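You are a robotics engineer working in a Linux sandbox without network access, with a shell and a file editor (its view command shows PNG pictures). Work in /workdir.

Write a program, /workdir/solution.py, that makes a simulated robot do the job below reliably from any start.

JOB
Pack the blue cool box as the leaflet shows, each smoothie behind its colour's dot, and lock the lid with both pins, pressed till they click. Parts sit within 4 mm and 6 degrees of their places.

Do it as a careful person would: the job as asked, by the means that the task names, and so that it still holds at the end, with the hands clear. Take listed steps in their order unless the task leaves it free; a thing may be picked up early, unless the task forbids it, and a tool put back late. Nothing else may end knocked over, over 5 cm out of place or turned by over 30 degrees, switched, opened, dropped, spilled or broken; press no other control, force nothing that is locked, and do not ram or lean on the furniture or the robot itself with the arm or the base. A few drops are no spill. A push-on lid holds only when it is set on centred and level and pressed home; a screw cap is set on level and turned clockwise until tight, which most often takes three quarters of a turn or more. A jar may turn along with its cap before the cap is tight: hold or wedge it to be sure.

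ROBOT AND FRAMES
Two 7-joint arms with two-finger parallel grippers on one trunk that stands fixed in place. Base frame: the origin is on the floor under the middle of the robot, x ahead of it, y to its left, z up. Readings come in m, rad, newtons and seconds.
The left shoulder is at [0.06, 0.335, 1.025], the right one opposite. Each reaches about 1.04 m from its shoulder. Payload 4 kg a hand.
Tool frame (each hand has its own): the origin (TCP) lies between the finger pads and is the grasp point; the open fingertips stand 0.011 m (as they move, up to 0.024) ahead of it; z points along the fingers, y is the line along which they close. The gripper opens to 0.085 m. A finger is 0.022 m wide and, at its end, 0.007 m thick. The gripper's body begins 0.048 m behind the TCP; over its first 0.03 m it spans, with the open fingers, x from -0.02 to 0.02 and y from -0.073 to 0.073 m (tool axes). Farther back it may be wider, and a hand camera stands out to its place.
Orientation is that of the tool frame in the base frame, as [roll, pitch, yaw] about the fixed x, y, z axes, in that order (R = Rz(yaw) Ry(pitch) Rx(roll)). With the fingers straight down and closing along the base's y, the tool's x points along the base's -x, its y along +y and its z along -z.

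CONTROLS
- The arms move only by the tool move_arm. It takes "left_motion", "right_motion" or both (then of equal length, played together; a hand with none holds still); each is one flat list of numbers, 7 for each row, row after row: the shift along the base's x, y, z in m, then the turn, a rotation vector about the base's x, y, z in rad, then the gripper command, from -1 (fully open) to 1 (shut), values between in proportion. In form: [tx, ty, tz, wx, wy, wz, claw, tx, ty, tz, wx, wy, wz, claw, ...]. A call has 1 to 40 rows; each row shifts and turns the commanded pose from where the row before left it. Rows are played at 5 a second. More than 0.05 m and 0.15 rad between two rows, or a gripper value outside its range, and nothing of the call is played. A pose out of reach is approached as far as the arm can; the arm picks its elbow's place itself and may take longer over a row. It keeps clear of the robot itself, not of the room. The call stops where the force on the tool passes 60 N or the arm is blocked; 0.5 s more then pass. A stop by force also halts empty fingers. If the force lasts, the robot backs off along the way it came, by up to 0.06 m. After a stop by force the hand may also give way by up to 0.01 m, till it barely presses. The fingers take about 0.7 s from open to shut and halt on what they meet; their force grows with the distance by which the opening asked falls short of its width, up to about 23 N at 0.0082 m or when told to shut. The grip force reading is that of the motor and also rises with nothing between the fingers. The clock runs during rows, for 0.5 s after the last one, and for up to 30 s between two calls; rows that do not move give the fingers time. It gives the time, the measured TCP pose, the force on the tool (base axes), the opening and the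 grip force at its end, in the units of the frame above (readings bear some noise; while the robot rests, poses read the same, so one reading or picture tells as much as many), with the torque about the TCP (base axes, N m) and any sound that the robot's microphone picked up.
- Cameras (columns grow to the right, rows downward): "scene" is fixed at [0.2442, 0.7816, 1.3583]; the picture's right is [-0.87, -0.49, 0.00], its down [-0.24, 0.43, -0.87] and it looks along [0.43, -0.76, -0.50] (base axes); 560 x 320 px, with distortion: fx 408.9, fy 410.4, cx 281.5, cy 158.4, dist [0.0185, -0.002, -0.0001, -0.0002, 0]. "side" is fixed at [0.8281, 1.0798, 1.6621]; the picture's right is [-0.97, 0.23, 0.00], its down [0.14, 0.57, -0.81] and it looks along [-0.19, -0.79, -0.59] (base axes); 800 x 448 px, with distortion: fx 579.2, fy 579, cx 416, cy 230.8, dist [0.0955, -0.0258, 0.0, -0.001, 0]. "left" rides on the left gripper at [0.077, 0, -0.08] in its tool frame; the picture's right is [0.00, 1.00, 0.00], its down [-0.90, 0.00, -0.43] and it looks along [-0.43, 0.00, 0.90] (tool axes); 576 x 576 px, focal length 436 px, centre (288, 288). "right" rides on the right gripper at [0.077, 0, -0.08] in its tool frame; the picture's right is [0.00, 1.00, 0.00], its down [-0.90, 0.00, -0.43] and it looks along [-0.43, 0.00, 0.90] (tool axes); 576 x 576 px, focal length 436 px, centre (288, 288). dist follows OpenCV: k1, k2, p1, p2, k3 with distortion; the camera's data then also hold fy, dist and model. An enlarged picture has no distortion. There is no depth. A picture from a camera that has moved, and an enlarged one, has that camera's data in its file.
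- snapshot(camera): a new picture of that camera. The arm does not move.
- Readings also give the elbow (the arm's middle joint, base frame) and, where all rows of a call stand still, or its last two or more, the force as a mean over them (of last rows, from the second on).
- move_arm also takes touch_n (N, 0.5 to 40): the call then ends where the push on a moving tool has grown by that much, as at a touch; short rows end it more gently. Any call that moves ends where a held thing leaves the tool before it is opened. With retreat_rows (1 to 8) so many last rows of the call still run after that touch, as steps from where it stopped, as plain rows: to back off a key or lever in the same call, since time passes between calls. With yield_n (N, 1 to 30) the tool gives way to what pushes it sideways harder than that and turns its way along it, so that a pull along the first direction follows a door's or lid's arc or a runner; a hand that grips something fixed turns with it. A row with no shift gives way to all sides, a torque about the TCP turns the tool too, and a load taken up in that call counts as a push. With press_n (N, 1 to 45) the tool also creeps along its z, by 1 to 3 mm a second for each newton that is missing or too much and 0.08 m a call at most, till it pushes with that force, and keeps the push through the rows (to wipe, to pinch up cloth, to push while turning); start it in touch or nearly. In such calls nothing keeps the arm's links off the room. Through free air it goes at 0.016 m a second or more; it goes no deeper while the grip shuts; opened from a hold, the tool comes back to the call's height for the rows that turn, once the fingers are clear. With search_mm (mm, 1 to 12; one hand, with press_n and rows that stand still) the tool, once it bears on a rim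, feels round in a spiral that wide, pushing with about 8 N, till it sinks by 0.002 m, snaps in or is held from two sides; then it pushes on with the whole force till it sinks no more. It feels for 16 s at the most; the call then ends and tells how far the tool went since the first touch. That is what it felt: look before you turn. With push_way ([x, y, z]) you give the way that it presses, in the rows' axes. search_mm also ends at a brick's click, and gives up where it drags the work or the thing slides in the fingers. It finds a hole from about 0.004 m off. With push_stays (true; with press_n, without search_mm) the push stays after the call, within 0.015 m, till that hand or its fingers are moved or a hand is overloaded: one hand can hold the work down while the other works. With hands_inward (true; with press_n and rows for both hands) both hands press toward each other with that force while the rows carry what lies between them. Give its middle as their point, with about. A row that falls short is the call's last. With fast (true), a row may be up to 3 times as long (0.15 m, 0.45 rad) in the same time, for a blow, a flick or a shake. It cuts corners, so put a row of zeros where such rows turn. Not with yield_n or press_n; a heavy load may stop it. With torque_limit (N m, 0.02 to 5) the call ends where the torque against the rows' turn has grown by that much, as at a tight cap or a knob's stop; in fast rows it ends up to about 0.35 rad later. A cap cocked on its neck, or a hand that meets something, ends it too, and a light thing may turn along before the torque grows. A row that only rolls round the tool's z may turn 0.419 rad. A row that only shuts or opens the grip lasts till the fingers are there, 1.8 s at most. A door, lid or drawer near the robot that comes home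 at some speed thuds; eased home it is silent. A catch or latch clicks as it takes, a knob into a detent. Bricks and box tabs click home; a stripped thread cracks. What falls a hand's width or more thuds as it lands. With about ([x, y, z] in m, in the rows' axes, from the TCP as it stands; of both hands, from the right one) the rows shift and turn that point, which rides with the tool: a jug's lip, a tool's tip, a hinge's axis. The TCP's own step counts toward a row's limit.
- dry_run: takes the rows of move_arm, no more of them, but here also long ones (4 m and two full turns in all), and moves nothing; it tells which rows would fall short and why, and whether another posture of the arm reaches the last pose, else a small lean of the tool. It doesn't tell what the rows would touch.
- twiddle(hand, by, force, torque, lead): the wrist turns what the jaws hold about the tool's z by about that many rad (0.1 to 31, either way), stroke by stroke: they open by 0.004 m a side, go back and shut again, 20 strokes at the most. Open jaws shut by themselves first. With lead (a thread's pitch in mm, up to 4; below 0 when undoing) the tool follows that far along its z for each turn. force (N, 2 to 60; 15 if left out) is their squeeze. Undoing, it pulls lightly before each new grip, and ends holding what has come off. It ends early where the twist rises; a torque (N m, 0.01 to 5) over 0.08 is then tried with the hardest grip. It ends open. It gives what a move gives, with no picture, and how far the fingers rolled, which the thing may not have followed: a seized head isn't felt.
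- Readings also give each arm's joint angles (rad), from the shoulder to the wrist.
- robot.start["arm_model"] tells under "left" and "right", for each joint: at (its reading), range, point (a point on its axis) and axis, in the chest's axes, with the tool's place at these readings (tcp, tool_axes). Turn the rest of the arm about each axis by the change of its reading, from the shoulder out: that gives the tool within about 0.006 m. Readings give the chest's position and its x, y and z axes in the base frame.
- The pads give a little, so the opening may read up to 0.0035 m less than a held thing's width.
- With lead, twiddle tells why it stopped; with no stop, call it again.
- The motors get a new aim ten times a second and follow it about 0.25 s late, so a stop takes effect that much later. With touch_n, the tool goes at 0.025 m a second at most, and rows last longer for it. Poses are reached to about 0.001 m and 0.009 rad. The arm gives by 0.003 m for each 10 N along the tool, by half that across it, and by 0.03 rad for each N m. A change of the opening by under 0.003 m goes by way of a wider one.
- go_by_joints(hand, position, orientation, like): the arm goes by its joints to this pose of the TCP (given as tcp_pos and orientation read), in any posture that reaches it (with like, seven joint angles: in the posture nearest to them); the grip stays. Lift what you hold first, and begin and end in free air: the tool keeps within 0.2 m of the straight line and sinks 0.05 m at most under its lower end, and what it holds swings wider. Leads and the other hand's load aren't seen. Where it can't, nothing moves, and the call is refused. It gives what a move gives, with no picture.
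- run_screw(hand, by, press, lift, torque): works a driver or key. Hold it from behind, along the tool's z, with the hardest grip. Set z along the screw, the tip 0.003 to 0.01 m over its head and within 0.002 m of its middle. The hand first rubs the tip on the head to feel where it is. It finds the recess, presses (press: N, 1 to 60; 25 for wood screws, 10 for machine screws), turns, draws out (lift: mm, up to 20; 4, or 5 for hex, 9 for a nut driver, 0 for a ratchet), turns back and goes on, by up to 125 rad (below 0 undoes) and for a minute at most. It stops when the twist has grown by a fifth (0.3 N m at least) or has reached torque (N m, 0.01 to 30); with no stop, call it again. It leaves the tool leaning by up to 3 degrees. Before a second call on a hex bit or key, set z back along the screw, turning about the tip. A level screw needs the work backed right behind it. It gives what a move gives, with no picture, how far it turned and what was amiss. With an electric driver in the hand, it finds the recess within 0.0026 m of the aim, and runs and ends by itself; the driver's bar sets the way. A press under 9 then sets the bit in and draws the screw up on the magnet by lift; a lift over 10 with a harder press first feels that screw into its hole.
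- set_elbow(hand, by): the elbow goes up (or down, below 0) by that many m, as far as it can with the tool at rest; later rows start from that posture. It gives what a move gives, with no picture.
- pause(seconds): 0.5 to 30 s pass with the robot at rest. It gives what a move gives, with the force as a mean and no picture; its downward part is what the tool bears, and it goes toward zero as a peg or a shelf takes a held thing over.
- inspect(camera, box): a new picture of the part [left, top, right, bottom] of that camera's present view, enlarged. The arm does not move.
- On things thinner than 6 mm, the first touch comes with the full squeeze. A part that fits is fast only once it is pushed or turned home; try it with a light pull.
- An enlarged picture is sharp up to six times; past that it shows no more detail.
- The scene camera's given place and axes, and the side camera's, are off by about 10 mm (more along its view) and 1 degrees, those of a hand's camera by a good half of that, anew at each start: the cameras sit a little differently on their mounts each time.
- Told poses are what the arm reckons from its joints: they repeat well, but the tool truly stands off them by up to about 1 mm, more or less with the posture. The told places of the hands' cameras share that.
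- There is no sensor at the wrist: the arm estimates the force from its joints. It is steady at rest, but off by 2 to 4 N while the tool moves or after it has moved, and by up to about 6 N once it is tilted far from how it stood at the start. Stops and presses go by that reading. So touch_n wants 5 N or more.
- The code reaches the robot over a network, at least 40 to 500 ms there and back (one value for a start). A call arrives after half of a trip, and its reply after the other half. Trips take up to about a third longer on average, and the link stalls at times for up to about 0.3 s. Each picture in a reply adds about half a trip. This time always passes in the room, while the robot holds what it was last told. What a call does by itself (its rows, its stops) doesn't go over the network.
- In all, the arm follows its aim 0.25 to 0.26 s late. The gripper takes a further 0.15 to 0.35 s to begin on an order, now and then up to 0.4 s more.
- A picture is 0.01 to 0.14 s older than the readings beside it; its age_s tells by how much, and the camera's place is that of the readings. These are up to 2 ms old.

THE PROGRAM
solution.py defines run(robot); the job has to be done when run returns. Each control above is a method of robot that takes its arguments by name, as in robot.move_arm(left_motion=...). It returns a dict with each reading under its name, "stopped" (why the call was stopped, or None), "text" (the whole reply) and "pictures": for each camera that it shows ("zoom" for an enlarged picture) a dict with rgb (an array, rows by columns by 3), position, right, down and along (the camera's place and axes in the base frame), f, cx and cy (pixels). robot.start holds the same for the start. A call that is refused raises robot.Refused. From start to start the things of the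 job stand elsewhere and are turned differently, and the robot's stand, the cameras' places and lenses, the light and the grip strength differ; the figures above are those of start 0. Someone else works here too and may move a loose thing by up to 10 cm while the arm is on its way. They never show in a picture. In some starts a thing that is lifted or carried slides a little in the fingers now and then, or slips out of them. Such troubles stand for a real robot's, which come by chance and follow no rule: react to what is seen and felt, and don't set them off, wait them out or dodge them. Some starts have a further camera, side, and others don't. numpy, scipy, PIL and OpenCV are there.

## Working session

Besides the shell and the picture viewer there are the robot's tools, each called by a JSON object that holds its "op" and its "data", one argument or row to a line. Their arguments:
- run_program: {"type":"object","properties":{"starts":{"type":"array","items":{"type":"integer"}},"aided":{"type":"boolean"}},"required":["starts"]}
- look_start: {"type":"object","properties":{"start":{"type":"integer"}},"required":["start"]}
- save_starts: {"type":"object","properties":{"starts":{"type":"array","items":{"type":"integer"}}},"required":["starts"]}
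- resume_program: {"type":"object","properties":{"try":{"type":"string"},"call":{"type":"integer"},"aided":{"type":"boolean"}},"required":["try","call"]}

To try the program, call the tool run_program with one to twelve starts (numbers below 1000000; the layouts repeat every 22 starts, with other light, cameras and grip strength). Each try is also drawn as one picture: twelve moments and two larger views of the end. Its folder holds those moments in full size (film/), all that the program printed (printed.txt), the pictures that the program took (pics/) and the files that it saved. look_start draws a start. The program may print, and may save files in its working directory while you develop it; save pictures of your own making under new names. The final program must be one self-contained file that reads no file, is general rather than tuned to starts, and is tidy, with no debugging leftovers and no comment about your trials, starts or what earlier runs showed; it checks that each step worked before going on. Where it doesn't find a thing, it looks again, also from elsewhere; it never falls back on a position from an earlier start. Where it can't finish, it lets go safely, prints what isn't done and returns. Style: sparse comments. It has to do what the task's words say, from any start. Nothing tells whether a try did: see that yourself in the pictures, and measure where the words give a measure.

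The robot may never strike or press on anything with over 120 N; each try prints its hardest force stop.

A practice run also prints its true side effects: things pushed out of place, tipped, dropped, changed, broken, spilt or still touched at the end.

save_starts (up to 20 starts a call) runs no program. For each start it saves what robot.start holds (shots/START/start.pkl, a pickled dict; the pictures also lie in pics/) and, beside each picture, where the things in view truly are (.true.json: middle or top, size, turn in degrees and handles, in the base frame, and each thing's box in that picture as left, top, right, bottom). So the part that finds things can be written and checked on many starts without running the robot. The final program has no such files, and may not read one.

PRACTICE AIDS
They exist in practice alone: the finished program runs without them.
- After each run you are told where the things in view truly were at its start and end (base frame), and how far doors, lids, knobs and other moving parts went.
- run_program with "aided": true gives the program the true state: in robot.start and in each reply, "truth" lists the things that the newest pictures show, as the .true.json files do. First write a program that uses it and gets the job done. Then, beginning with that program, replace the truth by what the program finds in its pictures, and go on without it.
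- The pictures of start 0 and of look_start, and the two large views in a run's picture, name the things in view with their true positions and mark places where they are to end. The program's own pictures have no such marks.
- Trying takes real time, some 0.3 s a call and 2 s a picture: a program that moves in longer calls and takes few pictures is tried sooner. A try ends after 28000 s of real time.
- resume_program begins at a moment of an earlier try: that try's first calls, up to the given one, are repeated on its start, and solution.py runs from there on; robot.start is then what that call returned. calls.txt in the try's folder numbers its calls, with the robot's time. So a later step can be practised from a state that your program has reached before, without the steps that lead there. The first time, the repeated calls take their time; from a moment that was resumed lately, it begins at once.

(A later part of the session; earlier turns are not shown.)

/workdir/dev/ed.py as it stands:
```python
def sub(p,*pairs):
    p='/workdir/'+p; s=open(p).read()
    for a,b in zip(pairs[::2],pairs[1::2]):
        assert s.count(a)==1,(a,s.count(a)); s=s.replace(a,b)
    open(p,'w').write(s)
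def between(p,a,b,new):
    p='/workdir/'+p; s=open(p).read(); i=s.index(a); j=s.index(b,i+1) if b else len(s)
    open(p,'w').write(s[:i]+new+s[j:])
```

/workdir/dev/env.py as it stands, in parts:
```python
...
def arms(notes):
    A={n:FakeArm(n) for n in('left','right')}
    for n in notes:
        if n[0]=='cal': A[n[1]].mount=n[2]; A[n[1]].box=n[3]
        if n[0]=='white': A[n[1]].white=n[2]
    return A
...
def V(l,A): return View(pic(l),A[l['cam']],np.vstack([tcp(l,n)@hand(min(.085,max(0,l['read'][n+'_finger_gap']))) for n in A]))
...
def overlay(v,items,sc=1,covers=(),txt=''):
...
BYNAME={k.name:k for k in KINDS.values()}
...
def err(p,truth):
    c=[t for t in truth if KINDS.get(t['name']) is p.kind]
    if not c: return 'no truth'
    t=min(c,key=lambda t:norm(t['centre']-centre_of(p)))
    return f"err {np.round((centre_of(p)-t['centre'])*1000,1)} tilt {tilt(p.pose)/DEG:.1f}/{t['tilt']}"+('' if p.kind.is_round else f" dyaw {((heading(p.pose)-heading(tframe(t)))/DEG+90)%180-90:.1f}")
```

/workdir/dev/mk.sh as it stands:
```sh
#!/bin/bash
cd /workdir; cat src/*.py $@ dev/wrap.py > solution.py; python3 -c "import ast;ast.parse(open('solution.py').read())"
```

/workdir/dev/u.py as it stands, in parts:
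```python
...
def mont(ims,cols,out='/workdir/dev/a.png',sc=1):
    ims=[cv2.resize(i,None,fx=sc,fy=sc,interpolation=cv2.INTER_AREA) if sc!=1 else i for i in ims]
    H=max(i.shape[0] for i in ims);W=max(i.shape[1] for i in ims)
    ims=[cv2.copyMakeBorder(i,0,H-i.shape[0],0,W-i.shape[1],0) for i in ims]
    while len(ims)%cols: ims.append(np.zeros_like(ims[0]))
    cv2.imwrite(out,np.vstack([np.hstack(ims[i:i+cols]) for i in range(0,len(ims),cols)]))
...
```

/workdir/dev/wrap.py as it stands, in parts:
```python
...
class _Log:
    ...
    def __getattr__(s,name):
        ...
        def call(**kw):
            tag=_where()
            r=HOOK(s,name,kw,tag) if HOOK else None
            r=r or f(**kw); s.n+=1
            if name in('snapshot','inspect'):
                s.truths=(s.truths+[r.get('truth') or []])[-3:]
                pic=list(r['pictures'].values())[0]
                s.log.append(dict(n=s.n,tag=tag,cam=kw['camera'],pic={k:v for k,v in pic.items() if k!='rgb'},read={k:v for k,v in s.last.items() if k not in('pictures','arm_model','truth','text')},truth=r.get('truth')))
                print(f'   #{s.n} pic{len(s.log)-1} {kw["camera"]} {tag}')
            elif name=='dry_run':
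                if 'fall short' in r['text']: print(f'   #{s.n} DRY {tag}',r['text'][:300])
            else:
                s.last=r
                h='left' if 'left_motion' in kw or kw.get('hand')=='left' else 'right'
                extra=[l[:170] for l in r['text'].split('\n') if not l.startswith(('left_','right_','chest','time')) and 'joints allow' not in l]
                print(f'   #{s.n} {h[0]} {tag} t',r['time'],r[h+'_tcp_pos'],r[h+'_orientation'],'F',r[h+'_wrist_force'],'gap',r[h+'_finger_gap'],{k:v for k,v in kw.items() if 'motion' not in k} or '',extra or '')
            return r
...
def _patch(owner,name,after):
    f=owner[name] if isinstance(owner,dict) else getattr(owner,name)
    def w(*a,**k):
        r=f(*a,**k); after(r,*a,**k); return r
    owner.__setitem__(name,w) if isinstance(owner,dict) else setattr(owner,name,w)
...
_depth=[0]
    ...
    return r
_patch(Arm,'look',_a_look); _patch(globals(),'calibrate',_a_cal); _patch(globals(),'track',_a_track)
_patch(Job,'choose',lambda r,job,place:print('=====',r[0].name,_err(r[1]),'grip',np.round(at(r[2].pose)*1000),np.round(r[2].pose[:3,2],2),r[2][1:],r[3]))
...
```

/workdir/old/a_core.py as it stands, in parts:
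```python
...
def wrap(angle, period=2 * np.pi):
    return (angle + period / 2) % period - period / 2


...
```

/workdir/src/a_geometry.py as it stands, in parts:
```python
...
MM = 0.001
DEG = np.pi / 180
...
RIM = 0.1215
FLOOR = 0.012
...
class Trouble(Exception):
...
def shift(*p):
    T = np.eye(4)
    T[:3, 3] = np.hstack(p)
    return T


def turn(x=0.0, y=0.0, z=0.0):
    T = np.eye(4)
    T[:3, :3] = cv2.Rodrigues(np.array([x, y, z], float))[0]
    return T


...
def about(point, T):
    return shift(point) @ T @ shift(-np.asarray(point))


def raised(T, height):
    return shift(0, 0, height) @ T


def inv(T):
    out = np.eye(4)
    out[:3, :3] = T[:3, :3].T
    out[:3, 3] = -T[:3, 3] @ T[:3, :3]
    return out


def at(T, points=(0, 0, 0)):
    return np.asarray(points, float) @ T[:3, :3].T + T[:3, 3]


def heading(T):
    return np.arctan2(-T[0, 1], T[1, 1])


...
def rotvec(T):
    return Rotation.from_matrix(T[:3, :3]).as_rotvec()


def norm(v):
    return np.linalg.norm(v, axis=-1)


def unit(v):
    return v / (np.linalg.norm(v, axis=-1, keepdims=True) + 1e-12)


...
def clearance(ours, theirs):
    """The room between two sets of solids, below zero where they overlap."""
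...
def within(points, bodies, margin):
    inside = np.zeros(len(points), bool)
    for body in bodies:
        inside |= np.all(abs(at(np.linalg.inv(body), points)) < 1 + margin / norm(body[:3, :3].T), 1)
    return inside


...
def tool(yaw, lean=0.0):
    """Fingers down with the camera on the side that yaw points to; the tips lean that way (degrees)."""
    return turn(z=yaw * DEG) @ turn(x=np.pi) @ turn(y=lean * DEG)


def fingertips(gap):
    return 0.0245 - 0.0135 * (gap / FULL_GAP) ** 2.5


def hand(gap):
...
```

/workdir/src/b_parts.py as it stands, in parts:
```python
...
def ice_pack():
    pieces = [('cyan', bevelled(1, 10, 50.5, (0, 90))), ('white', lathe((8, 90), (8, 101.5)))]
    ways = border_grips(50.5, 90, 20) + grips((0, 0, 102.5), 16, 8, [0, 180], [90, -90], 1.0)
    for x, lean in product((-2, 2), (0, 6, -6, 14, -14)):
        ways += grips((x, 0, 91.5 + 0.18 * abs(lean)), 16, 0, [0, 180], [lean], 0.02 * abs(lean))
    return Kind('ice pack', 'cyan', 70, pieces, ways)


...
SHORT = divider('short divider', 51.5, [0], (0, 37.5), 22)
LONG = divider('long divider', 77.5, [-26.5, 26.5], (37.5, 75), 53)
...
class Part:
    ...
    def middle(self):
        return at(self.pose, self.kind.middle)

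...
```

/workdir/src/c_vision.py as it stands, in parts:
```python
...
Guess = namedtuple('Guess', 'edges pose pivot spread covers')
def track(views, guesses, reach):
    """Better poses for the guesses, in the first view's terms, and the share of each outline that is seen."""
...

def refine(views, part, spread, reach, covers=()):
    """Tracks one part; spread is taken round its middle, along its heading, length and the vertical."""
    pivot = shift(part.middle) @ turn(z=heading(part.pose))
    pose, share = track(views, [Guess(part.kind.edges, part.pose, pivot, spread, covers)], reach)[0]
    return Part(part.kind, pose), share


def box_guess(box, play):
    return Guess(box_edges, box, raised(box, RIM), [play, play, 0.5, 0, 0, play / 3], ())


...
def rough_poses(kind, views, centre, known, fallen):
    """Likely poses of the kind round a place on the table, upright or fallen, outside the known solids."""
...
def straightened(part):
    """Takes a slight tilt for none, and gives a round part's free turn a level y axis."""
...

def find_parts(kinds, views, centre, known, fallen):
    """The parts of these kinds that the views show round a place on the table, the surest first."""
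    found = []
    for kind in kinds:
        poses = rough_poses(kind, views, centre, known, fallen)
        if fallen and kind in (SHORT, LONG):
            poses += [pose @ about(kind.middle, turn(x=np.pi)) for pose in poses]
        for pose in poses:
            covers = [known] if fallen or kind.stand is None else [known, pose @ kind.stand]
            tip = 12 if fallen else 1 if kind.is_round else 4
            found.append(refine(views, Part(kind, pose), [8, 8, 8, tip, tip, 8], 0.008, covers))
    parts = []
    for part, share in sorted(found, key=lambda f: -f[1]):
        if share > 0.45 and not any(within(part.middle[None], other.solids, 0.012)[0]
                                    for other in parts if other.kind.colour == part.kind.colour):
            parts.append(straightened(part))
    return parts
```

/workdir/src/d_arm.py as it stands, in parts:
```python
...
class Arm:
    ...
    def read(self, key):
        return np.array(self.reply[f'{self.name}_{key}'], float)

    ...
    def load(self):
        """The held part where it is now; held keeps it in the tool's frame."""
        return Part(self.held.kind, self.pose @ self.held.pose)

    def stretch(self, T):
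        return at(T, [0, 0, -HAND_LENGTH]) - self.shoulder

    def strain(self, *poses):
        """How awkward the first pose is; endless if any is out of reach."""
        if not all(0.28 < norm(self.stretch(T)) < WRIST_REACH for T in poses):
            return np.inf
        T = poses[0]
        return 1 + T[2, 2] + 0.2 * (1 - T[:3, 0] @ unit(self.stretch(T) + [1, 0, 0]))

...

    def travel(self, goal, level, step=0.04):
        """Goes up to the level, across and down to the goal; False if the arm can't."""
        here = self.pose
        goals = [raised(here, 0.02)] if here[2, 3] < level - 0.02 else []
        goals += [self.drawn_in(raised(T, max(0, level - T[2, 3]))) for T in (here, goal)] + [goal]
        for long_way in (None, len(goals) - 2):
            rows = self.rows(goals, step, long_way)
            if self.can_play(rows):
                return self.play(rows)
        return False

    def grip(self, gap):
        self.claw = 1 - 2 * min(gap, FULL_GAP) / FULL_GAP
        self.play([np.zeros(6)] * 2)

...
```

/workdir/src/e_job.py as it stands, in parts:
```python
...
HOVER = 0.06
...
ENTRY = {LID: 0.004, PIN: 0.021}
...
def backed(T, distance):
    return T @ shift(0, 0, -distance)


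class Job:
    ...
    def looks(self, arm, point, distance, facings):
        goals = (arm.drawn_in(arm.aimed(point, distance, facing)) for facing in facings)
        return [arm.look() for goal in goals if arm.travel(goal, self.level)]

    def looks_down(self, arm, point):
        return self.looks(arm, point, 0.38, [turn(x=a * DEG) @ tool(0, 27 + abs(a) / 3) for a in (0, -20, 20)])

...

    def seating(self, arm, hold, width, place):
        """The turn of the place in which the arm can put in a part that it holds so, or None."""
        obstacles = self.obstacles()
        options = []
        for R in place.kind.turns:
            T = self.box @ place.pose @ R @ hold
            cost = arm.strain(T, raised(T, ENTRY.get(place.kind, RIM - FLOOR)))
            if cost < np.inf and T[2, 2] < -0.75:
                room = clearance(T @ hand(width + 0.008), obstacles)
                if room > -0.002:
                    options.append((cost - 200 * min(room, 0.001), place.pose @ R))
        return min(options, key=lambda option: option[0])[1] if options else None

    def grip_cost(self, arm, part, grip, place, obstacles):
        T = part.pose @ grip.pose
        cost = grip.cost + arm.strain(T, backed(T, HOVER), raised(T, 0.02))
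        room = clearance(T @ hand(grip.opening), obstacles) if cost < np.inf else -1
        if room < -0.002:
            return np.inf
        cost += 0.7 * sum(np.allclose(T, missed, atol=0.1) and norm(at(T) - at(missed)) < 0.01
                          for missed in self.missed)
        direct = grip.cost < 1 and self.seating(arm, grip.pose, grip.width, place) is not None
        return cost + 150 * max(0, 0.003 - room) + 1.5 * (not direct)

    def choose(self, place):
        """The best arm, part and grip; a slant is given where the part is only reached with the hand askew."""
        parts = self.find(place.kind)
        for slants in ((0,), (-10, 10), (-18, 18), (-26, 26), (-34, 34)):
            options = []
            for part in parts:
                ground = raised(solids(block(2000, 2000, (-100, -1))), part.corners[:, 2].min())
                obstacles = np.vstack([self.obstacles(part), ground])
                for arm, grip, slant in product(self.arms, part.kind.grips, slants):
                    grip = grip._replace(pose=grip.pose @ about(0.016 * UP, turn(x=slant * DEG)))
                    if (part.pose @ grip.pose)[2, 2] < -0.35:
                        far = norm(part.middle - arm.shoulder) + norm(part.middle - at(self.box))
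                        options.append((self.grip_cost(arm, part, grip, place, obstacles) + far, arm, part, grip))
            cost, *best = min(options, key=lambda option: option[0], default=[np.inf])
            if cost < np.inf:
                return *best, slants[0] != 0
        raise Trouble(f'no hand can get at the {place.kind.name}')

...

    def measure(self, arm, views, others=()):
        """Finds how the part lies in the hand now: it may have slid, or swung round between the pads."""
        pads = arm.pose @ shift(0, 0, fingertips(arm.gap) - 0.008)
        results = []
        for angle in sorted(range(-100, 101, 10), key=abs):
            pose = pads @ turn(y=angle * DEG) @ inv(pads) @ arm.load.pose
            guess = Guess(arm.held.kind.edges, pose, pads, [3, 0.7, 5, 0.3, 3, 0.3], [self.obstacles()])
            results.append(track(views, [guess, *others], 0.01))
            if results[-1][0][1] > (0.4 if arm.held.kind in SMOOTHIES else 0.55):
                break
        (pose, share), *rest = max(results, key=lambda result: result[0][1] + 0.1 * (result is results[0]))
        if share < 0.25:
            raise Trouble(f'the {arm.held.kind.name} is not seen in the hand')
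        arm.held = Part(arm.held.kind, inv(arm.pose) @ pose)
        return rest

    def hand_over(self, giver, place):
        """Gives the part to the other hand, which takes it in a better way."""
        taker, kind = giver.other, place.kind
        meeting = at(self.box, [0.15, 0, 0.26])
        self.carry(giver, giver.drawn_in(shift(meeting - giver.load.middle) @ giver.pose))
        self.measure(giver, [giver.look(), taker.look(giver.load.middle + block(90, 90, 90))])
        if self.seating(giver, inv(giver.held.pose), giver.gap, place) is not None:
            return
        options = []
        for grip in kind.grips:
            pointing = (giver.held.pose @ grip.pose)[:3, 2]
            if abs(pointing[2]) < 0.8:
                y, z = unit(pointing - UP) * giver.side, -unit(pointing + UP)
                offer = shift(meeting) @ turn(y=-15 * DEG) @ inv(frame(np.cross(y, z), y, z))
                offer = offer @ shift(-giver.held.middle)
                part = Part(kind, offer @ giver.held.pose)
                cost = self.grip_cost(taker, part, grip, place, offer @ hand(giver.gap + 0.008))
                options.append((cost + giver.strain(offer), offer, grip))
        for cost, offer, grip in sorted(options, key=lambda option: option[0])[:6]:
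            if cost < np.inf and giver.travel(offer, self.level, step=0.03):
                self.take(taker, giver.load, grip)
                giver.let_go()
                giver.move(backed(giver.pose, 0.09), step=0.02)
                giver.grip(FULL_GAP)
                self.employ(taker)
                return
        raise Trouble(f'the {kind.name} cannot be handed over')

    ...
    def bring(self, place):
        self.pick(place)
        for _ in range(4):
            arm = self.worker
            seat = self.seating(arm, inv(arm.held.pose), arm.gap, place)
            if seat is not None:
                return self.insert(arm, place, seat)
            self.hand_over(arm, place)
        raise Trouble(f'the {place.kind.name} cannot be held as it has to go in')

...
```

View /workdir/runs/010_start15/film.png

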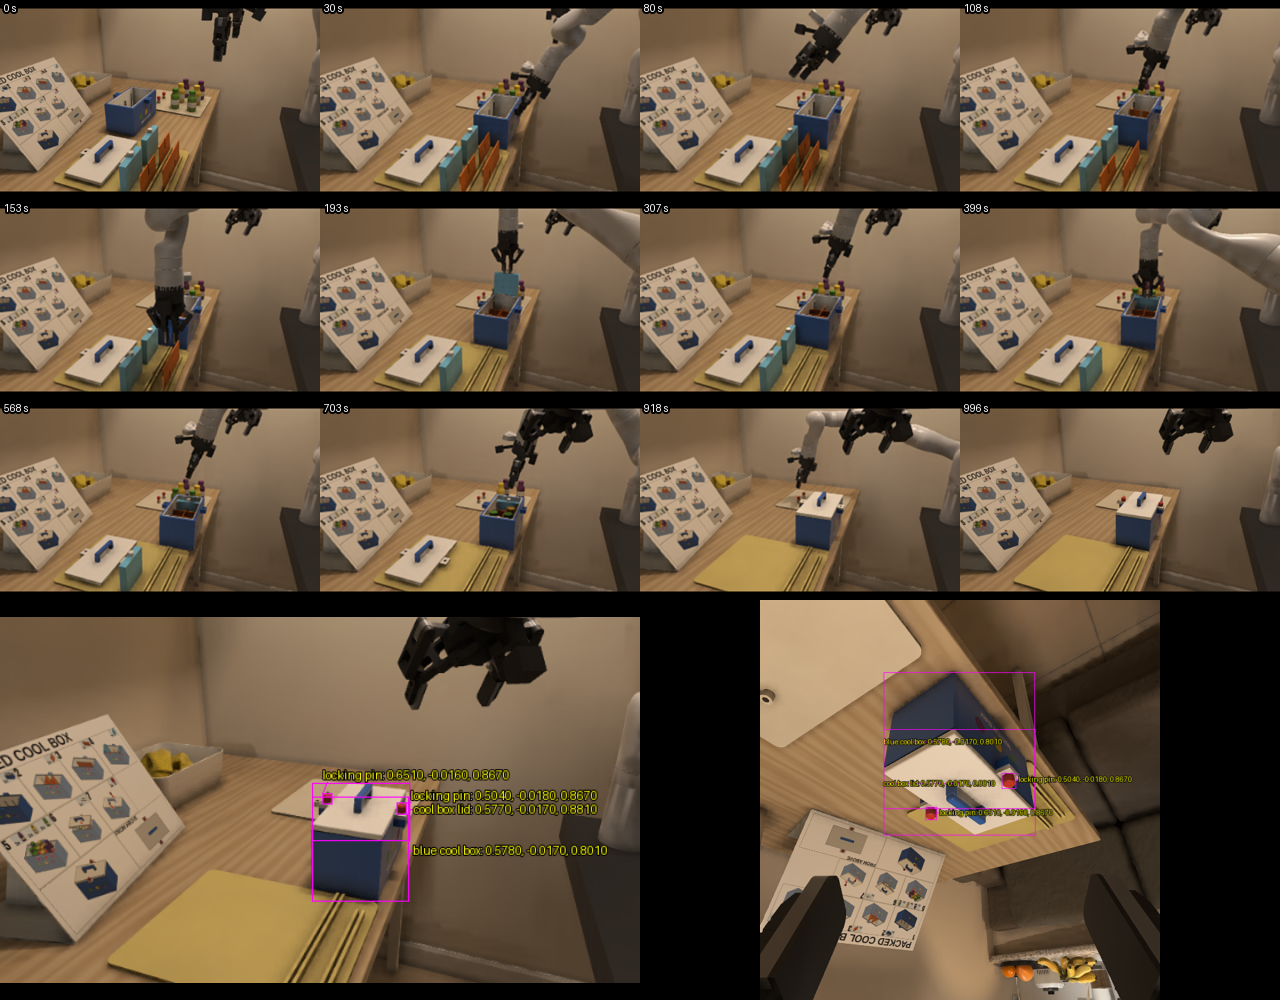

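```bash
cd /workdir/dev && python3 - <<'E'
from ed import *
sub('src/d_arm.py','''    def travel(self, goal, level, step=0.04):
        """Goes up to the level, across and down to the goal; False if the arm can't."""
        here = self.pose
''','''    def raise_elbow(self):
        """Keeps the elbow over the line from shoulder to wrist, clear of walls and of the other arm."""
        axis = unit(self.stretch(self.pose))
        out = self.read('elbow') - self.shoulder
        out -= axis * (out @ axis)
        sag = norm(out) * norm(axis[:2]) - out[2]
        if sag > 0.008:
            self.reply = self.robot.set_elbow(hand=self.name, by=float(min(sag + 0.01, 0.2)))

    def travel(self, goal, level, step=0.04):
        """Goes up to the level, across and down to the goal; False if the arm can't."""
        if not self.held:
            self.raise_elbow()
        here = self.pose
''')
sub('src/b_parts.py','product((-2, 2), (0, 6, -6, 14, -14))','product((-3.5, 3.5), (0, 6, -6, 14, -14))')
between('src/e_job.py','    def seating(','    def choose(','''    def seating(self, arm, hold, width, place):
        """The cost and the best turn of the place for putting in a part that the arm holds so."""
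        obstacles = self.obstacles()
        options = [(np.inf, None)]
        for R in place.kind.turns:
            T = self.box @ place.pose @ R @ hold
            cost = arm.strain(T, raised(T, ENTRY.get(place.kind, RIM - FLOOR) + 0.005))
            if cost < np.inf and T[2, 2] < -0.75:
                room = clearance(T @ hand(width + 0.008), obstacles)
                if room > -0.001:
                    options.append((cost + 200 * max(0, 0.003 - room), place.pose @ R))
        return min(options, key=lambda option: option[0])

    def grip_cost(self, arm, part, grip, place, obstacles):
        T = part.pose @ grip.pose
        cost = grip.cost + arm.strain(T, backed(T, HOVER), raised(T, 0.02))
        room = clearance(T @ hand(grip.opening), obstacles) if cost < np.inf else -1
        if room < -0.002:
            return np.inf
        cost += 0.7 * sum(np.allclose(T, missed, atol=0.1) and norm(at(T) - at(missed)) < 0.01
                          for missed in self.missed)
        putting_in = self.seating(arm, grip.pose, grip.width, place)[0] if grip.cost < 1 else np.inf
        return cost + 150 * max(0, 0.003 - room) + min(putting_in, 2.0)

''')
sub('src/e_job.py',"giver.gap, place) is not None:","giver.gap, place)[1] is not None:",
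"seat = self.seating(arm, inv(arm.held.pose), arm.gap, place)","_, seat = self.seating(arm, inv(arm.held.pose), arm.gap, place)")
between('src/e_job.py','    def measure(','    def hand_over(','''    def measure(self, arm, views, others=()):
        """Finds how the part lies in the hand now: it may have slid, or swung round between the pads."""
        pads = arm.pose @ shift(0, 0, fingertips(arm.gap) - 0.008)
        guess = Guess(arm.held.kind.edges, arm.load.pose, pads, [3, 0.7, 5, 0.3, 2, 0.3], [self.obstacles()])
        slips = [turn(y=angle * DEG) for angle in range(-100, 101, 10)]
        slips += [shift(x * MM, 0, z * MM) for x in range(-24, 25, 12) for z in (0, 10)]
        guess = likeliest(views, guess, slips, 0.01)
        (pose, share), *rest = track(views, [guess, *others], 0.01)
        if share < 0.22:
            raise Trouble(f'the {arm.held.kind.name} is not seen in the hand')
        arm.held = Part(arm.held.kind, inv(arm.pose) @ pose)
        return rest

''')
between('src/c_vision.py','def refine(','def box_guess(','''def likeliest(views, guess, changes, reach):
    """The guess, or where one of the changes round its pivot leads if that fits clearly better."""
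    best, least = guess, track(views, [guess], reach)[0][1] + 0.07
    for change in changes if least < 0.92 else ():
        moved = guess._replace(pose=guess.pivot @ change @ inv(guess.pivot) @ guess.pose)
        pose, share = track(views, [moved], reach)[0]
        if share > least:
            best, least = guess._replace(pose=pose), share
    return best


def refine(views, part, spread, reach, covers=(), changes=()):
    """Tracks one part; spread is taken round its middle, along its heading, length and the vertical."""
    guess = Guess(part.kind.edges, part.pose, shift(part.middle) @ turn(z=heading(part.pose)), spread, covers)
    pose, share = track(views, [likeliest(views, guess, changes, reach) if changes else guess], reach)[0]
    return Part(part.kind, pose), share


''')
sub('dev/wrap.py',"if not l.startswith(('left_','right_','chest','time'))","if not l.startswith(('left_','right_','chest','time','hardest','stops so'))",
"_patch(Arm,'look'","""_lk=likeliest
def likeliest(views,guess,changes,reach):
    d=_depth[0]; _depth[0]=1; r=_lk(views,guess,changes,reach); _depth[0]=d
    if r is not guess and not d: m=inv(guess.pivot)@r.pose@inv(guess.pose)@guess.pivot; print('JUMP',np.round(at(m)*1000,1),np.round(rotvec(m)/DEG,1))
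    return r
_patch(Arm,'look'""")
E
cat > t14.py <<'E'
from env import *
def truth_for(log,idx): return [t for i in idx for t in (log[i]['truth'] or [])]
def views(log,notes,upto,idx):
    A=arms(notes[:upto]); return [V(log[i],A) for i in idx]
if __name__=='__main__':
  ims=[]
  for run in sys.argv[1:]:
    run,_,only=run.partition(':')
    log,notes=load(run)
    for j,n in enumerate(notes):
        if n[0]!='find' or only and n[2][0]!=int(only): continue
        _,kinds,idx,centre,known,fallen,old=n
        vs=views(log,notes,j,idx); t=time.time()
        r=find_parts([BYNAME[k] for k in kinds],vs,centre,known,fallen)
        print(run,idx,fallen,f'{time.time()-t:.1f}s')
        for p in r: print('  ',p.kind.name,np.round(p.middle,3),err(p,truth_for(log,idx)))
        if only and r or only and fallen: ims+=[overlay(v,[(p.pose,p.kind.edges) for p in r],covers=[known]) for v in vs]
  if ims: mont(ims,3)
E
python3 t14.py 010_start2:14
```

```text
010_start2 [14, 15, 16] False 4.3s
   long divider [0.541 0.277 0.782] err [-1.5  1.6 -2.7] tilt 3.3/3 dyaw 0.1
   lid [0.768 0.257 0.786] err [-0.7 -0.2 -3.1] tilt 0.0/0 dyaw 0.1
   ice pack [0.642 0.336 0.816] err [-0.7 -0.1 -2.3] tilt 0.0/0 dyaw 0.0
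   ice pack [0.631 0.2   0.816] err [-1.4  0.4 -2.4] tilt 0.0/0 dyaw 0.1
   short divider [0.58  0.205 0.781] err [-2.3  1.  -3.8] tilt 3.4/3 dyaw 0.3
   short divider [0.591 0.354 0.781] err [-0.9 13.9 -3.8] tilt 5.3/3 dyaw -0.2
```

View /workdir/dev/a.png

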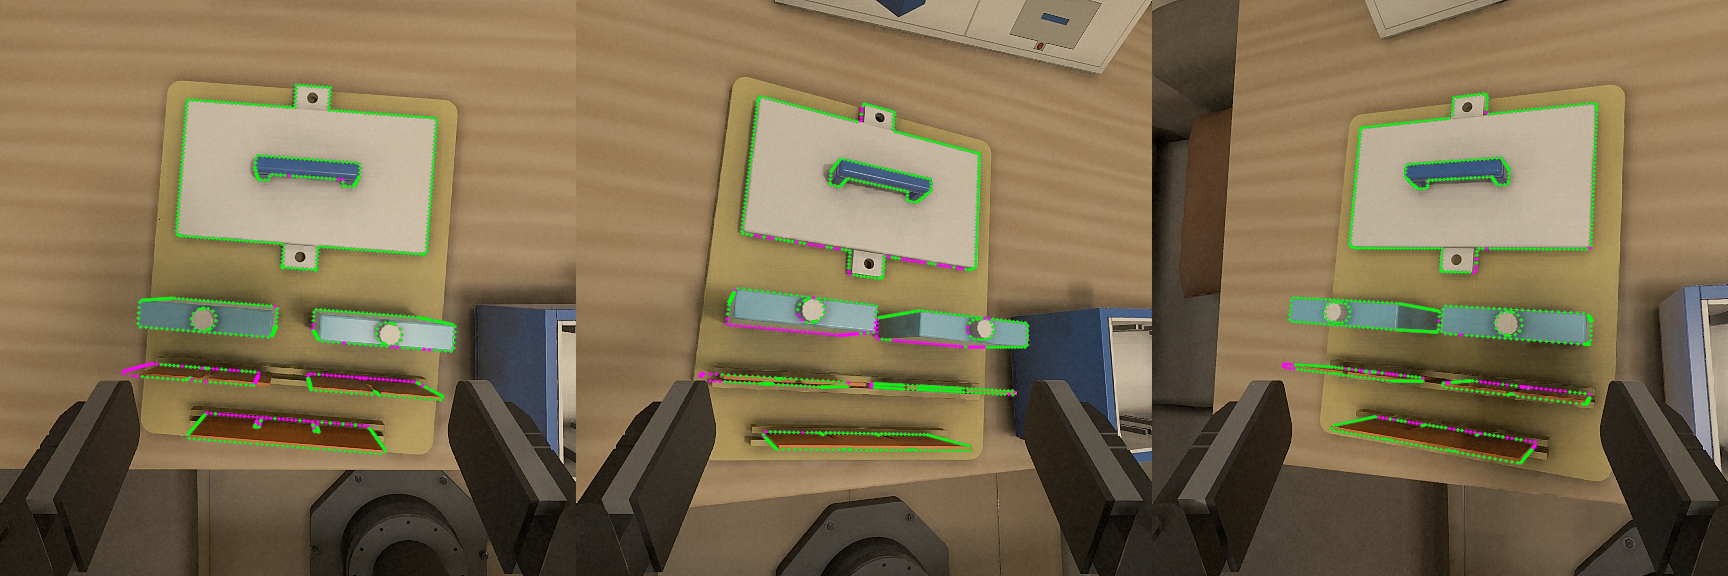

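```bash
cd /workdir/dev && python3 - <<'E'
from ed import *
between('src/c_vision.py','def find_parts(',None,'''def find_parts(kinds, views, centre, known, fallen):
    """The parts of these kinds that the views show round a place on the table, the surest first."""
    def fitted(part, changes=()):
        covers = [known] if fallen or part.kind.stand is None else [known, part.pose @ part.kind.stand]
        tip = 12 if fallen else 1 if part.kind.is_round else 4
        return refine(views, part, [8, 8, 8, tip, tip, 8], 0.008, covers, changes)

    found = []
    for kind in kinds:
        poses = rough_poses(kind, views, centre, known, fallen)
        if fallen and kind in (SHORT, LONG):
            poses += [pose @ about(kind.middle, turn(x=np.pi)) for pose in poses]
        found += [fitted(Part(kind, pose)) for pose in poses]
    parts = []
    for part, share in sorted(found, key=lambda f: -f[1]):
        if share > 0.3 and not any(within(part.middle[None], other.solids, 0.012)[0]
                                   for other in parts if other.kind.colour == part.kind.colour):
            part, share = fitted(part, [shift(0, y * MM, 0) for y in (-24, -12, 12, 24) if not part.kind.is_round])
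            if share > 0.45:
                parts.append(straightened(part))
    return parts
''')
sub('src/e_job.py',"        return self.looks(arm, point, 0.38, [turn(x=a * DEG) @ tool(0, 27 + abs(a) / 3) for a in (0, -20, 20)])",
"""        angles = [(0, 15), (-20, 36), (0, 48), (20, 36)]
        return self.looks(arm, point, 0.38, [turn(x=aside * DEG) @ tool(0, lean) for aside, lean in angles])""")
E
python3 t14.py 010_start2:14; ./mk.sh
cat > /workdir/dev/ev.sh <<'E'
#!/bin/bash
for d in "$@"; do for p in /workdir/runs/$d; do echo "## $(basename $p)"; grep -v -e '^ TRACK' -e '^ FOUND' -e 'SEATED.*True' -e '^ RELEASE' -e '^CAL' -e '^=====' -e '^   #.* pic' -e '^  *end' -e 'FIND.*upright' -e 'DRY set_up' -e '^CPU' -e 'fallen 0\.' $p/printed.txt | grep -v -E '^   #.* gap [0-9.-]+ (\{[^}]*\})? *$' | grep -v -E "press t.*touch_n': 18\}.*snap" | sed -E -e 's/\] \[-?[0-9.]+, -?[0-9.]+, -?[0-9.]+\] F/] F/' -e 's/  */ /g' -e 's/ \((left|right) hand\): the force on the tool changed.*/ TOUCH/' -e 's/; the commanded.*//' | cut -c1-200; done; done
E
```

```text
010_start2 [14, 15, 16] False 4.1s
   long divider [0.541 0.277 0.783] err [-1.5  1.5 -2.4] tilt 3.4/3 dyaw 0.1
   lid [0.768 0.257 0.786] err [-0.7 -0.2 -3.1] tilt 0.0/0 dyaw 0.1
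   ice pack [0.642 0.336 0.816] err [-0.7 -0.1 -2.3] tilt 0.0/0 dyaw 0.0
   ice pack [0.631 0.2   0.816] err [-1.4  0.4 -2.3] tilt 0.0/0 dyaw 0.1
   short divider [0.58  0.205 0.782] err [-2.3  1.  -3.4] tilt 3.6/3 dyaw 0.2
   short divider [0.591 0.341 0.783] err [-1.5  1.4 -2.5] tilt 4.8/3 dyaw -0.0
```

{"op": "run_program", "data": {
  "starts": [1,3,5,7,8,11],
  "aided": true
}}

```text
start 1: the program ran to its end; ended at 1665 s after 871 calls; force stops 0; side effects: none; picture: runs/011_start1/film.png
truly, at the start (base frame, m): blue cool box middle [0.818, -0.033, 0.801], turned -93.0 degrees; short divider middle [0.598, 0.343, 0.785], turned -94.0 degrees; short divider middle [0.589, 0.207, 0.785], turned -94.0 degrees; long divider middle [0.548, 0.278, 0.785], turned -94.0 degrees; ice pack middle [0.649, 0.34, 0.799], turned -4.0 degrees; ice pack middle [0.639, 0.204, 0.799], turned -4.0 degrees; green smoothie bottle middle [0.573, -0.25, 0.799], turned -84.0 degrees; green smoothie bottle middle [0.657, -0.241, 0.799], turned -84.0 degrees; yellow smoothie bottle middle [0.582, -0.334, 0.799], turned -84.0 degrees; yellow smoothie bottle middle [0.666, -0.325, 0.799], turned -84.0 degrees; purple smoothie bottle middle [0.591, -0.419, 0.799], turned -84.0 degrees; purple smoothie bottle middle [0.675, -0.41, 0.799], turned -84.0 degrees; cool box lid middle [0.776, 0.263, 0.772], turned -94.0 degrees; locking pin middle [0.76, -0.258, 0.766], turned -84.0 degrees; locking pin middle [0.767, -0.328, 0.766], turned -84.0 degrees; cream packing board middle [0.696, -0.325, 0.751], turned -84.0 degrees
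truly, at the end (base frame, m): blue cool box middle [0.588, -0.021, 0.801], turned -90.0 degrees; short divider middle [0.588, 0.006, 0.79], turned -180.0 degrees; short divider middle [0.589, -0.047, 0.79], turned 0.0 degrees; long divider middle [0.589, -0.021, 0.79], turned 90.0 degrees; ice pack middle [0.588, -0.115, 0.804], turned -90.0 degrees; ice pack middle [0.583, 0.153, 0.772], turned -16.0 degrees; green smoothie bottle middle [0.573, -0.25, 0.799], turned -84.0 degrees; green smoothie bottle middle [0.657, -0.241, 0.799], turned -84.0 degrees; yellow smoothie bottle middle [0.582, -0.334, 0.799], turned -84.0 degrees; yellow smoothie bottle middle [0.666, -0.325, 0.799], turned -84.0 degrees; purple smoothie bottle middle [0.591, -0.419, 0.799], turned -84.0 degrees; purple smoothie bottle middle [0.675, -0.41, 0.799], turned -84.0 degrees; cool box lid middle [0.776, 0.263, 0.772], turned -94.0 degrees; locking pin middle [0.76, -0.258, 0.766], turned -84.0 degrees; locking pin middle [0.767, -0.328, 0.766], turned -84.0 degrees; yellow packing board middle [0.694, 0.268, 0.751], turned -94.0 degrees
                                                                                                                                                                                                                                                                                                                                                                                                                                                                                                                                                                                                                                                                                                                                                                                                                                                                                                                                                                                                                                                                                                                                                                                                                                                                                                               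                                                                                                                                                                                                                                                                                                                                                                                                                                                                                                                                                                                                                                                                                                                                                                                                                                                                                                                                                                                                                                                                                                                                                                                                                                                                                 end

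start 3: the program ran to its end; ended at 967 s after 648 calls; force stops 0; side effects: none; picture: runs/011_start3/film.png
truly, at the start (base frame, m): blue cool box middle [0.784, 0.002, 0.801], turned -95.0 degrees; short divider middle [0.608, 0.361, 0.785], turned -91.0 degrees; short divider middle [0.604, 0.225, 0.785], turned -91.0 degrees; long divider middle [0.561, 0.294, 0.785], turned -91.0 degrees; ice pack middle [0.659, 0.359, 0.799], turned -1.0 degrees; ice pack middle [0.655, 0.224, 0.799], turned -1.0 degrees; green smoothie bottle middle [0.588, -0.224, 0.799], turned -93.0 degrees; green smoothie bottle middle [0.673, -0.228, 0.799], turned -93.0 degrees; yellow smoothie bottle middle [0.584, -0.309, 0.799], turned -93.0 degrees; yellow smoothie bottle middle [0.669, -0.313, 0.799], turned -93.0 degrees; purple smoothie bottle middle [0.58, -0.394, 0.799], turned -93.0 degrees; purple smoothie bottle middle [0.665, -0.397, 0.799], turned -93.0 degrees; cool box lid middle [0.789, 0.288, 0.772], turned -91.0 degrees; locking pin middle [0.772, -0.26, 0.766], turned -93.0 degrees; locking pin middle [0.768, -0.33, 0.766], turned -93.0 degrees; yellow packing board middle [0.707, 0.29, 0.751], turned -91.0 degrees
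truly, at the end (base frame, m): blue cool box middle [0.588, -0.022, 0.801], turned -90.0 degrees; short divider middle [0.588, 0.005, 0.79], turned 180.0 degrees; short divider middle [0.588, -0.048, 0.79], turned 0.0 degrees; long divider middle [0.589, -0.022, 0.79], turned -90.0 degrees; ice pack middle [0.59, 0.072, 0.804], turned -90.0 degrees; ice pack middle [0.588, -0.116, 0.804], turned -90.0 degrees; green smoothie bottle middle [0.562, 0.032, 0.804], turned -93.0 degrees; green smoothie bottle middle [0.615, 0.031, 0.804], turned -63.0 degrees; yellow smoothie bottle middle [0.561, -0.022, 0.804], turned -103.0 degrees; yellow smoothie bottle middle [0.615, -0.021, 0.804], turned -93.0 degrees; purple smoothie bottle middle [0.563, -0.074, 0.804], turned -97.0 degrees; purple smoothie bottle middle [0.614, -0.075, 0.804], turned -123.0 degrees; cool box lid middle [0.587, -0.022, 0.881], turned -90.0 degrees; locking pin middle [0.514, -0.021, 0.867], turned -101.0 degrees; locking pin middle [0.661, -0.022, 0.867], turned -94.0 degrees
                                                                                                                                                                                                                                                                                                                                                                                                                                                                                                                                                                                                                                                                                                                                                                                                                                                                                                                                                                                                                                                                                                                                                                                                                                                                                                                                                                                    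                                                                                                                                                                                                                                                                                                                                                                                                                                                                                                                                                                                                                                                                                                                                                                                                                                                                                                                                                                                                                                                                                                                                                                                                            end

start 5: the program ran to its end; ended at 1148 s after 742 calls; force stops 0; side effects: none; picture: runs/011_start5/film.png
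truly, at the start (base frame, m): blue cool box middle [0.822, -0.034, 0.801], turned -90.0 degrees; short divider middle [0.614, 0.347, 0.785], turned -97.0 degrees; short divider middle [0.596, 0.212, 0.785], turned -97.0 degrees; long divider middle [0.561, 0.285, 0.785], turned -97.0 degrees; ice pack middle [0.664, 0.34, 0.799], turned -7.0 degrees; ice pack middle [0.647, 0.205, 0.799], turned -7.0 degrees; green smoothie bottle middle [0.571, -0.273, 0.799], turned -80.0 degrees; green smoothie bottle middle [0.655, -0.258, 0.799], turned -80.0 degrees; yellow smoothie bottle middle [0.586, -0.357, 0.799], turned -80.0 degrees; yellow smoothie bottle middle [0.67, -0.342, 0.799], turned -80.0 degrees; purple smoothie bottle middle [0.601, -0.44, 0.799], turned -80.0 degrees; purple smoothie bottle middle [0.685, -0.425, 0.799], turned -80.0 degrees; cool box lid middle [0.787, 0.256, 0.772], turned -97.0 degrees; locking pin middle [0.758, -0.268, 0.766], turned -80.0 degrees; locking pin middle [0.771, -0.337, 0.766], turned -80.0 degrees
truly, at the end (base frame, m): blue cool box middle [0.59, -0.021, 0.801], turned -90.0 degrees; short divider middle [0.59, 0.005, 0.79], turned 180.0 degrees; short divider middle [0.59, -0.047, 0.79], turned 180.0 degrees; long divider middle [0.59, -0.021, 0.79], turned 90.0 degrees; ice pack middle [0.59, 0.072, 0.804], turned -90.0 degrees; ice pack middle [0.591, -0.115, 0.804], turned -90.0 degrees; green smoothie bottle middle [0.564, 0.032, 0.804], turned -79.0 degrees; green smoothie bottle middle [0.617, 0.032, 0.804], turned -49.0 degrees; yellow smoothie bottle middle [0.563, -0.021, 0.804], turned -79.0 degrees; yellow smoothie bottle middle [0.616, -0.021, 0.804], turned -80.0 degrees; purple smoothie bottle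 middle [0.615, -0.074, 0.804], turned -78.0 degrees; purple smoothie bottle middle [0.564, -0.073, 0.804], turned -79.0 degrees; cool box lid middle [0.59, -0.021, 0.881], turned 90.0 degrees; locking pin middle [0.516, -0.021, 0.867], turned -110.0 degrees; locking pin middle [0.664, -0.021, 0.867], turned -80.0 degrees
                                                                                                                                                                                                                                                                                                                                                                                                                                                                                                                                                                                                                                                                                                                                                                                                                                                                                                                                                                                                                                                                                                                                                                                                                                                                                                                                                                                                                                                                                                                                                                                                                                                                                                                                                                                                                                                                                                                                                                                                                                                                                                                                                            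                                                                                                                                                                                                                                                                                                                                                                                                                                    end

start 7: the program ran to its end; ended at 961 s after 663 calls; force stops 0; side effects: none; picture: runs/011_start7/film.png
truly, at the start (base frame, m): blue cool box middle [0.752, -0.015, 0.801], turned -113.0 degrees; short divider middle [0.593, 0.361, 0.785], turned -89.0 degrees; short divider middle [0.595, 0.225, 0.785], turned -89.0 degrees; long divider middle [0.549, 0.292, 0.785], turned -89.0 degrees; ice pack middle [0.644, 0.362, 0.799], turned 1.0 degrees; ice pack middle [0.646, 0.226, 0.799], turned 1.0 degrees; green smoothie bottle middle [0.601, -0.242, 0.799], turned -87.0 degrees; green smoothie bottle middle [0.686, -0.238, 0.799], turned -87.0 degrees; yellow smoothie bottle middle [0.605, -0.327, 0.799], turned -87.0 degrees; yellow smoothie bottle middle [0.69, -0.323, 0.799], turned -87.0 degrees; purple smoothie bottle middle [0.609, -0.412, 0.799], turned -87.0 degrees; purple smoothie bottle middle [0.694, -0.408, 0.799], turned -87.0 degrees; cool box lid middle [0.777, 0.297, 0.772], turned -89.0 degrees; locking pin middle [0.787, -0.261, 0.766], turned -87.0 degrees; locking pin middle [0.791, -0.331, 0.766], turned -87.0 degrees; yellow packing board middle [0.695, 0.295, 0.751], turned -89.0 degrees
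truly, at the end (base frame, m): blue cool box middle [0.588, -0.019, 0.801], turned -90.0 degrees; short divider middle [0.588, -0.046, 0.79], turned -180.0 degrees; short divider middle [0.588, 0.006, 0.79], turned 0.0 degrees; long divider middle [0.588, -0.02, 0.79], turned -90.0 degrees; ice pack middle [0.588, 0.074, 0.804], turned -90.0 degrees; ice pack middle [0.589, -0.114, 0.804], turned -90.0 degrees; green smoothie bottle middle [0.562, 0.034, 0.804], turned -84.0 degrees; green smoothie bottle middle [0.615, 0.034, 0.804], turned -56.0 degrees; yellow smoothie bottle middle [0.561, -0.019, 0.804], turned -87.0 degrees; yellow smoothie bottle middle [0.691, -0.325, 0.799], turned -87.0 degrees; purple smoothie bottle middle [0.609, -0.412, 0.799], turned -87.0 degrees; purple smoothie bottle middle [0.694, -0.408, 0.799], turned -87.0 degrees; cool box lid middle [0.777, 0.297, 0.772], turned -89.0 degrees; locking pin middle [0.787, -0.261, 0.766], turned -87.0 degrees; locking pin middle [0.791, -0.331, 0.766], turned -87.0 degrees; cream packing board middle [0.72, -0.324, 0.751], turned -87.0 degrees
                                                                                                                                                                                                                                                                                                                                                                                                                                                                                                                                                                                                                                                                                                                                                                                                                                                                                                                                                                                                                                                                                                                                                                                                                                                                                                               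                                                                                                                                                                                                                                                                                                                                                                                                                                                                                                                                                                                                                                                                                                                                                                                                                                                                                                                                                                                                                                                                                                                                                                                                                                                                                 end

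start 8: the program ran to its end; ended at 1743 s after 1020 calls; force stops 0; side effects: none; picture: runs/011_start8/film.png
truly, at the start (base frame, m): blue cool box middle [0.801, 0.018, 0.801], turned -85.0 degrees; short divider middle [0.591, 0.375, 0.785], turned -89.0 degrees; short divider middle [0.593, 0.239, 0.785], turned -89.0 degrees; long divider middle [0.547, 0.306, 0.785], turned -89.0 degrees; ice pack middle [0.642, 0.376, 0.799], turned 1.0 degrees; ice pack middle [0.644, 0.24, 0.799], turned 1.0 degrees; green smoothie bottle middle [0.571, -0.236, 0.799], turned -87.0 degrees; green smoothie bottle middle [0.656, -0.232, 0.799], turned -87.0 degrees; yellow smoothie bottle middle [0.574, -0.321, 0.799], turned -87.0 degrees; yellow smoothie bottle middle [0.659, -0.317, 0.799], turned -87.0 degrees; purple smoothie bottle middle [0.578, -0.406, 0.799], turned -87.0 degrees; purple smoothie bottle middle [0.663, -0.402, 0.799], turned -87.0 degrees; cool box lid middle [0.775, 0.31, 0.772], turned -89.0 degrees; locking pin middle [0.757, -0.256, 0.766], turned -87.0 degrees; locking pin middle [0.76, -0.326, 0.766], turned -87.0 degrees; yellow packing board middle [0.693, 0.308, 0.751], turned -89.0 degrees
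truly, at the end (base frame, m): blue cool box middle [0.584, -0.02, 0.801], turned -90.0 degrees; short divider middle [0.584, -0.046, 0.79], turned 180.0 degrees; short divider middle [0.584, 0.006, 0.79], turned 0.0 degrees; long divider middle [0.584, -0.02, 0.79], turned -89.0 degrees; ice pack middle [0.584, 0.073, 0.804], turned -90.0 degrees; ice pack middle [0.585, -0.114, 0.804], turned -90.0 degrees; green smoothie bottle middle [0.558, 0.034, 0.804], turned -82.0 degrees; green smoothie bottle middle [0.609, 0.035, 0.804], turned -58.0 degrees; yellow smoothie bottle middle [0.557, -0.02, 0.804], turned -88.0 degrees; yellow smoothie bottle middle [0.612, -0.02, 0.804], turned -88.0 degrees; purple smoothie bottle middle [0.559, -0.071, 0.804], turned -88.0 degrees; purple smoothie bottle middle [0.611, -0.072, 0.804], turned -88.0 degrees; cool box lid middle [0.583, -0.02, 0.881], turned 90.0 degrees; locking pin middle [0.51, -0.02, 0.867], turned -87.0 degrees; locking pin middle [0.657, -0.02, 0.867], turned -79.0 degrees
                                                                                                                                                                                                                                                                                                                                                                                                                                                                                                                                                                                                                                                                                                                                                                                                                                                                                                                                                                                                                                                                                                                                                                                                                                                                                                                                                                                               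                                                                                                                                                                                                                                                                                                                                                                                                                                                                                                                                                                                                                                                                                                                                                                                                                                                                                                                                                                                                                                                                                                                                                                                                 end

start 11: the program ran to its end; ended at 1372 s after 965 calls; force stops 0; side effects: none; picture: runs/011_start11/film.png
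truly, at the start (base frame, m): blue cool box middle [0.791, -0.023, 0.801], turned -79.0 degrees; short divider middle [0.613, 0.375, 0.785], turned -100.0 degrees; short divider middle [0.59, 0.241, 0.785], turned -100.0 degrees; long divider middle [0.557, 0.316, 0.785], turned -100.0 degrees; ice pack middle [0.663, 0.367, 0.799], turned -10.0 degrees; ice pack middle [0.64, 0.233, 0.799], turned -10.0 degrees; green smoothie bottle middle [0.569, -0.238, 0.799], turned -88.0 degrees; green smoothie bottle middle [0.654, -0.236, 0.799], turned -88.0 degrees; yellow smoothie bottle middle [0.571, -0.323, 0.799], turned -88.0 degrees; yellow smoothie bottle middle [0.656, -0.321, 0.799], turned -88.0 degrees; purple smoothie bottle middle [0.574, -0.408, 0.799], turned -88.0 degrees; purple smoothie bottle middle [0.659, -0.406, 0.799], turned -88.0 degrees; cool box lid middle [0.782, 0.277, 0.772], turned -100.0 degrees; locking pin middle [0.755, -0.261, 0.766], turned -88.0 degrees; locking pin middle [0.757, -0.331, 0.766], turned -88.0 degrees; yellow packing board middle [0.701, 0.291, 0.751], turned -100.0 degrees
truly, at the end (base frame, m): blue cool box middle [0.586, -0.019, 0.801], turned -90.0 degrees; short divider middle [0.586, 0.008, 0.79], turned -180.0 degrees; short divider middle [0.586, -0.045, 0.79], turned -180.0 degrees; long divider middle [0.586, -0.018, 0.79], turned 90.0 degrees; ice pack middle [0.586, 0.075, 0.804], turned -90.0 degrees; ice pack middle [0.588, -0.112, 0.804], turned -90.0 degrees; green smoothie bottle middle [0.561, 0.034, 0.804], turned -90.0 degrees; green smoothie bottle middle [0.614, 0.035, 0.804], turned -58.0 degrees; yellow smoothie bottle middle [0.559, -0.018, 0.804], turned -88.0 degrees; yellow smoothie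 bottle middle [0.614, -0.018, 0.804], turned -88.0 degrees; purple smoothie bottle middle [0.561, -0.071, 0.804], turned -88.0 degrees; purple smoothie bottle middle [0.613, -0.073, 0.804], turned -119.0 degrees; cool box lid middle [0.586, -0.019, 0.881], turned 90.0 degrees; locking pin middle [0.512, -0.019, 0.867], turned -87.0 degrees; locking pin middle [0.66, -0.018, 0.867], turned -88.0 degrees
                                                                                                                                                                                                                                                                                                                                                                                                                                                                                                                                                                                                                                                                                                                                                                                                                                                                                                                                                                                                                                                                                                                                                                                                                                                                                                                                                                                                                                                                                                                                                                                                                                                                                                                                                                                                                                                                                                                                                                                                                                                                         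                                                                                                                                                                                                                                                                                                                                                                                                                                                                                                                       end
```

```bash
cd /workdir; for s in 1 3 5 7 8 11; do echo "## $s"; grep -v -e '^ ' -e '^CAL' -e '^=====' -e 'SEATED.*True' -e '^FIND' runs/011_start$s/printed.txt | cut -c1-130 | sed 's/; looking again.//' | uniq -c | sed -e 's/^ *1 //' | tr '\n' '|'; echo; grep -c leant runs/011_start$s/printed.txt; done
```

```text
## 1
JUMP [-13.5   1.   -0.6] [0.  0.  0.1]|the ice pack slipped out of the left hand|SEATED ice pack False|the ice pack stays out of reach|SEATED ice pack False|the ice pack stays out of reach|SEATED ice pack False|the ice pack stays out of reach|SEATED ice pack False|the ice pack stays out of reach|SEATED ice pack False|the ice pack stays out of reach|SEATED ice pack False|the ice pack stays out of reach|SEATED ice pack False|the ice pack stays out of reach|SEATED ice pack False|Stopped: the ice pack could not be put in its place. Not done: ice pack, green smoothie, green smoothie, yellow smoothie, yellow s|CPU 387.67541115|
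0
## 3
the ice pack slipped out of the left hand|SEATED ice pack False|the green smoothie could not be carried on|SEATED green smoothie False|the yellow smoothie slipped out of the right hand|SEATED yellow smoothie False|The cool box is packed and both pins have clicked.|CPU 86.86024429700001|
0
## 5
the ice pack slipped out of the left hand|SEATED ice pack False|the purple smoothie is not where it was|SEATED purple smoothie False|the fingers met something at the pin|SEATED pin False|the pin could not be carried on|SEATED pin False|the pin could not be carried on|SEATED pin False|The cool box is packed and both pins have clicked.|CPU 101.519974651|
0
## 7
the green smoothie could not be carried on|SEATED green smoothie False|the green smoothie could not be carried on|SEATED green smoothie False|the yellow smoothie could not be carried on|SEATED yellow smoothie False|the yellow smoothie could not be carried on|SEATED yellow smoothie False|the yellow smoothie could not be carried on|SEATED yellow smoothie False|the yellow smoothie could not be carried on|SEATED yellow smoothie False|the yellow smoothie could not be carried on|SEATED yellow smoothie False|the yellow smoothie could not be carried on|SEATED yellow smoothie False|the yellow smoothie could not be carried on|SEATED yellow smoothie False|Stopped: the yellow smoothie could not be put in its place. Not done: yellow smoothie, purple smoothie, purple smoothie, lid, pin,|CPU 119.692392907|
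0
## 8
the short divider slipped out of the left hand|SEATED short divider False|the short divider stays out of reach|SEATED short divider False|the yellow smoothie could not be carried on|SEATED yellow smoothie False|the yellow smoothie could not be carried on|SEATED yellow smoothie False|the lid slipped out of the left hand|SEATED lid False|the pin could not be carried on|SEATED pin False|the pin could not be carried on|SEATED pin False|the box is not where it was|SEATED pin False|The cool box is packed and both pins have clicked.|CPU 178.923938276|
0
## 11
the green smoothie could not be carried on|SEATED green smoothie False|the yellow smoothie could not be carried on|SEATED yellow smoothie False|the yellow smoothie could not be carried on|SEATED yellow smoothie False|the yellow smoothie could not be carried on|SEATED yellow smoothie False|the yellow smoothie could not be carried on|SEATED yellow smoothie False|the yellow smoothie could not be carried on|SEATED yellow smoothie False|the right arm cannot get to where it is needed|SEATED pin False|the box is not where it was|SEATED pin False|the pin could not be carried on|SEATED pin False|the pin could not be carried on|SEATED pin False|The cool box is packed and both pins have clicked.|CPU 124.879497148|
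0
```

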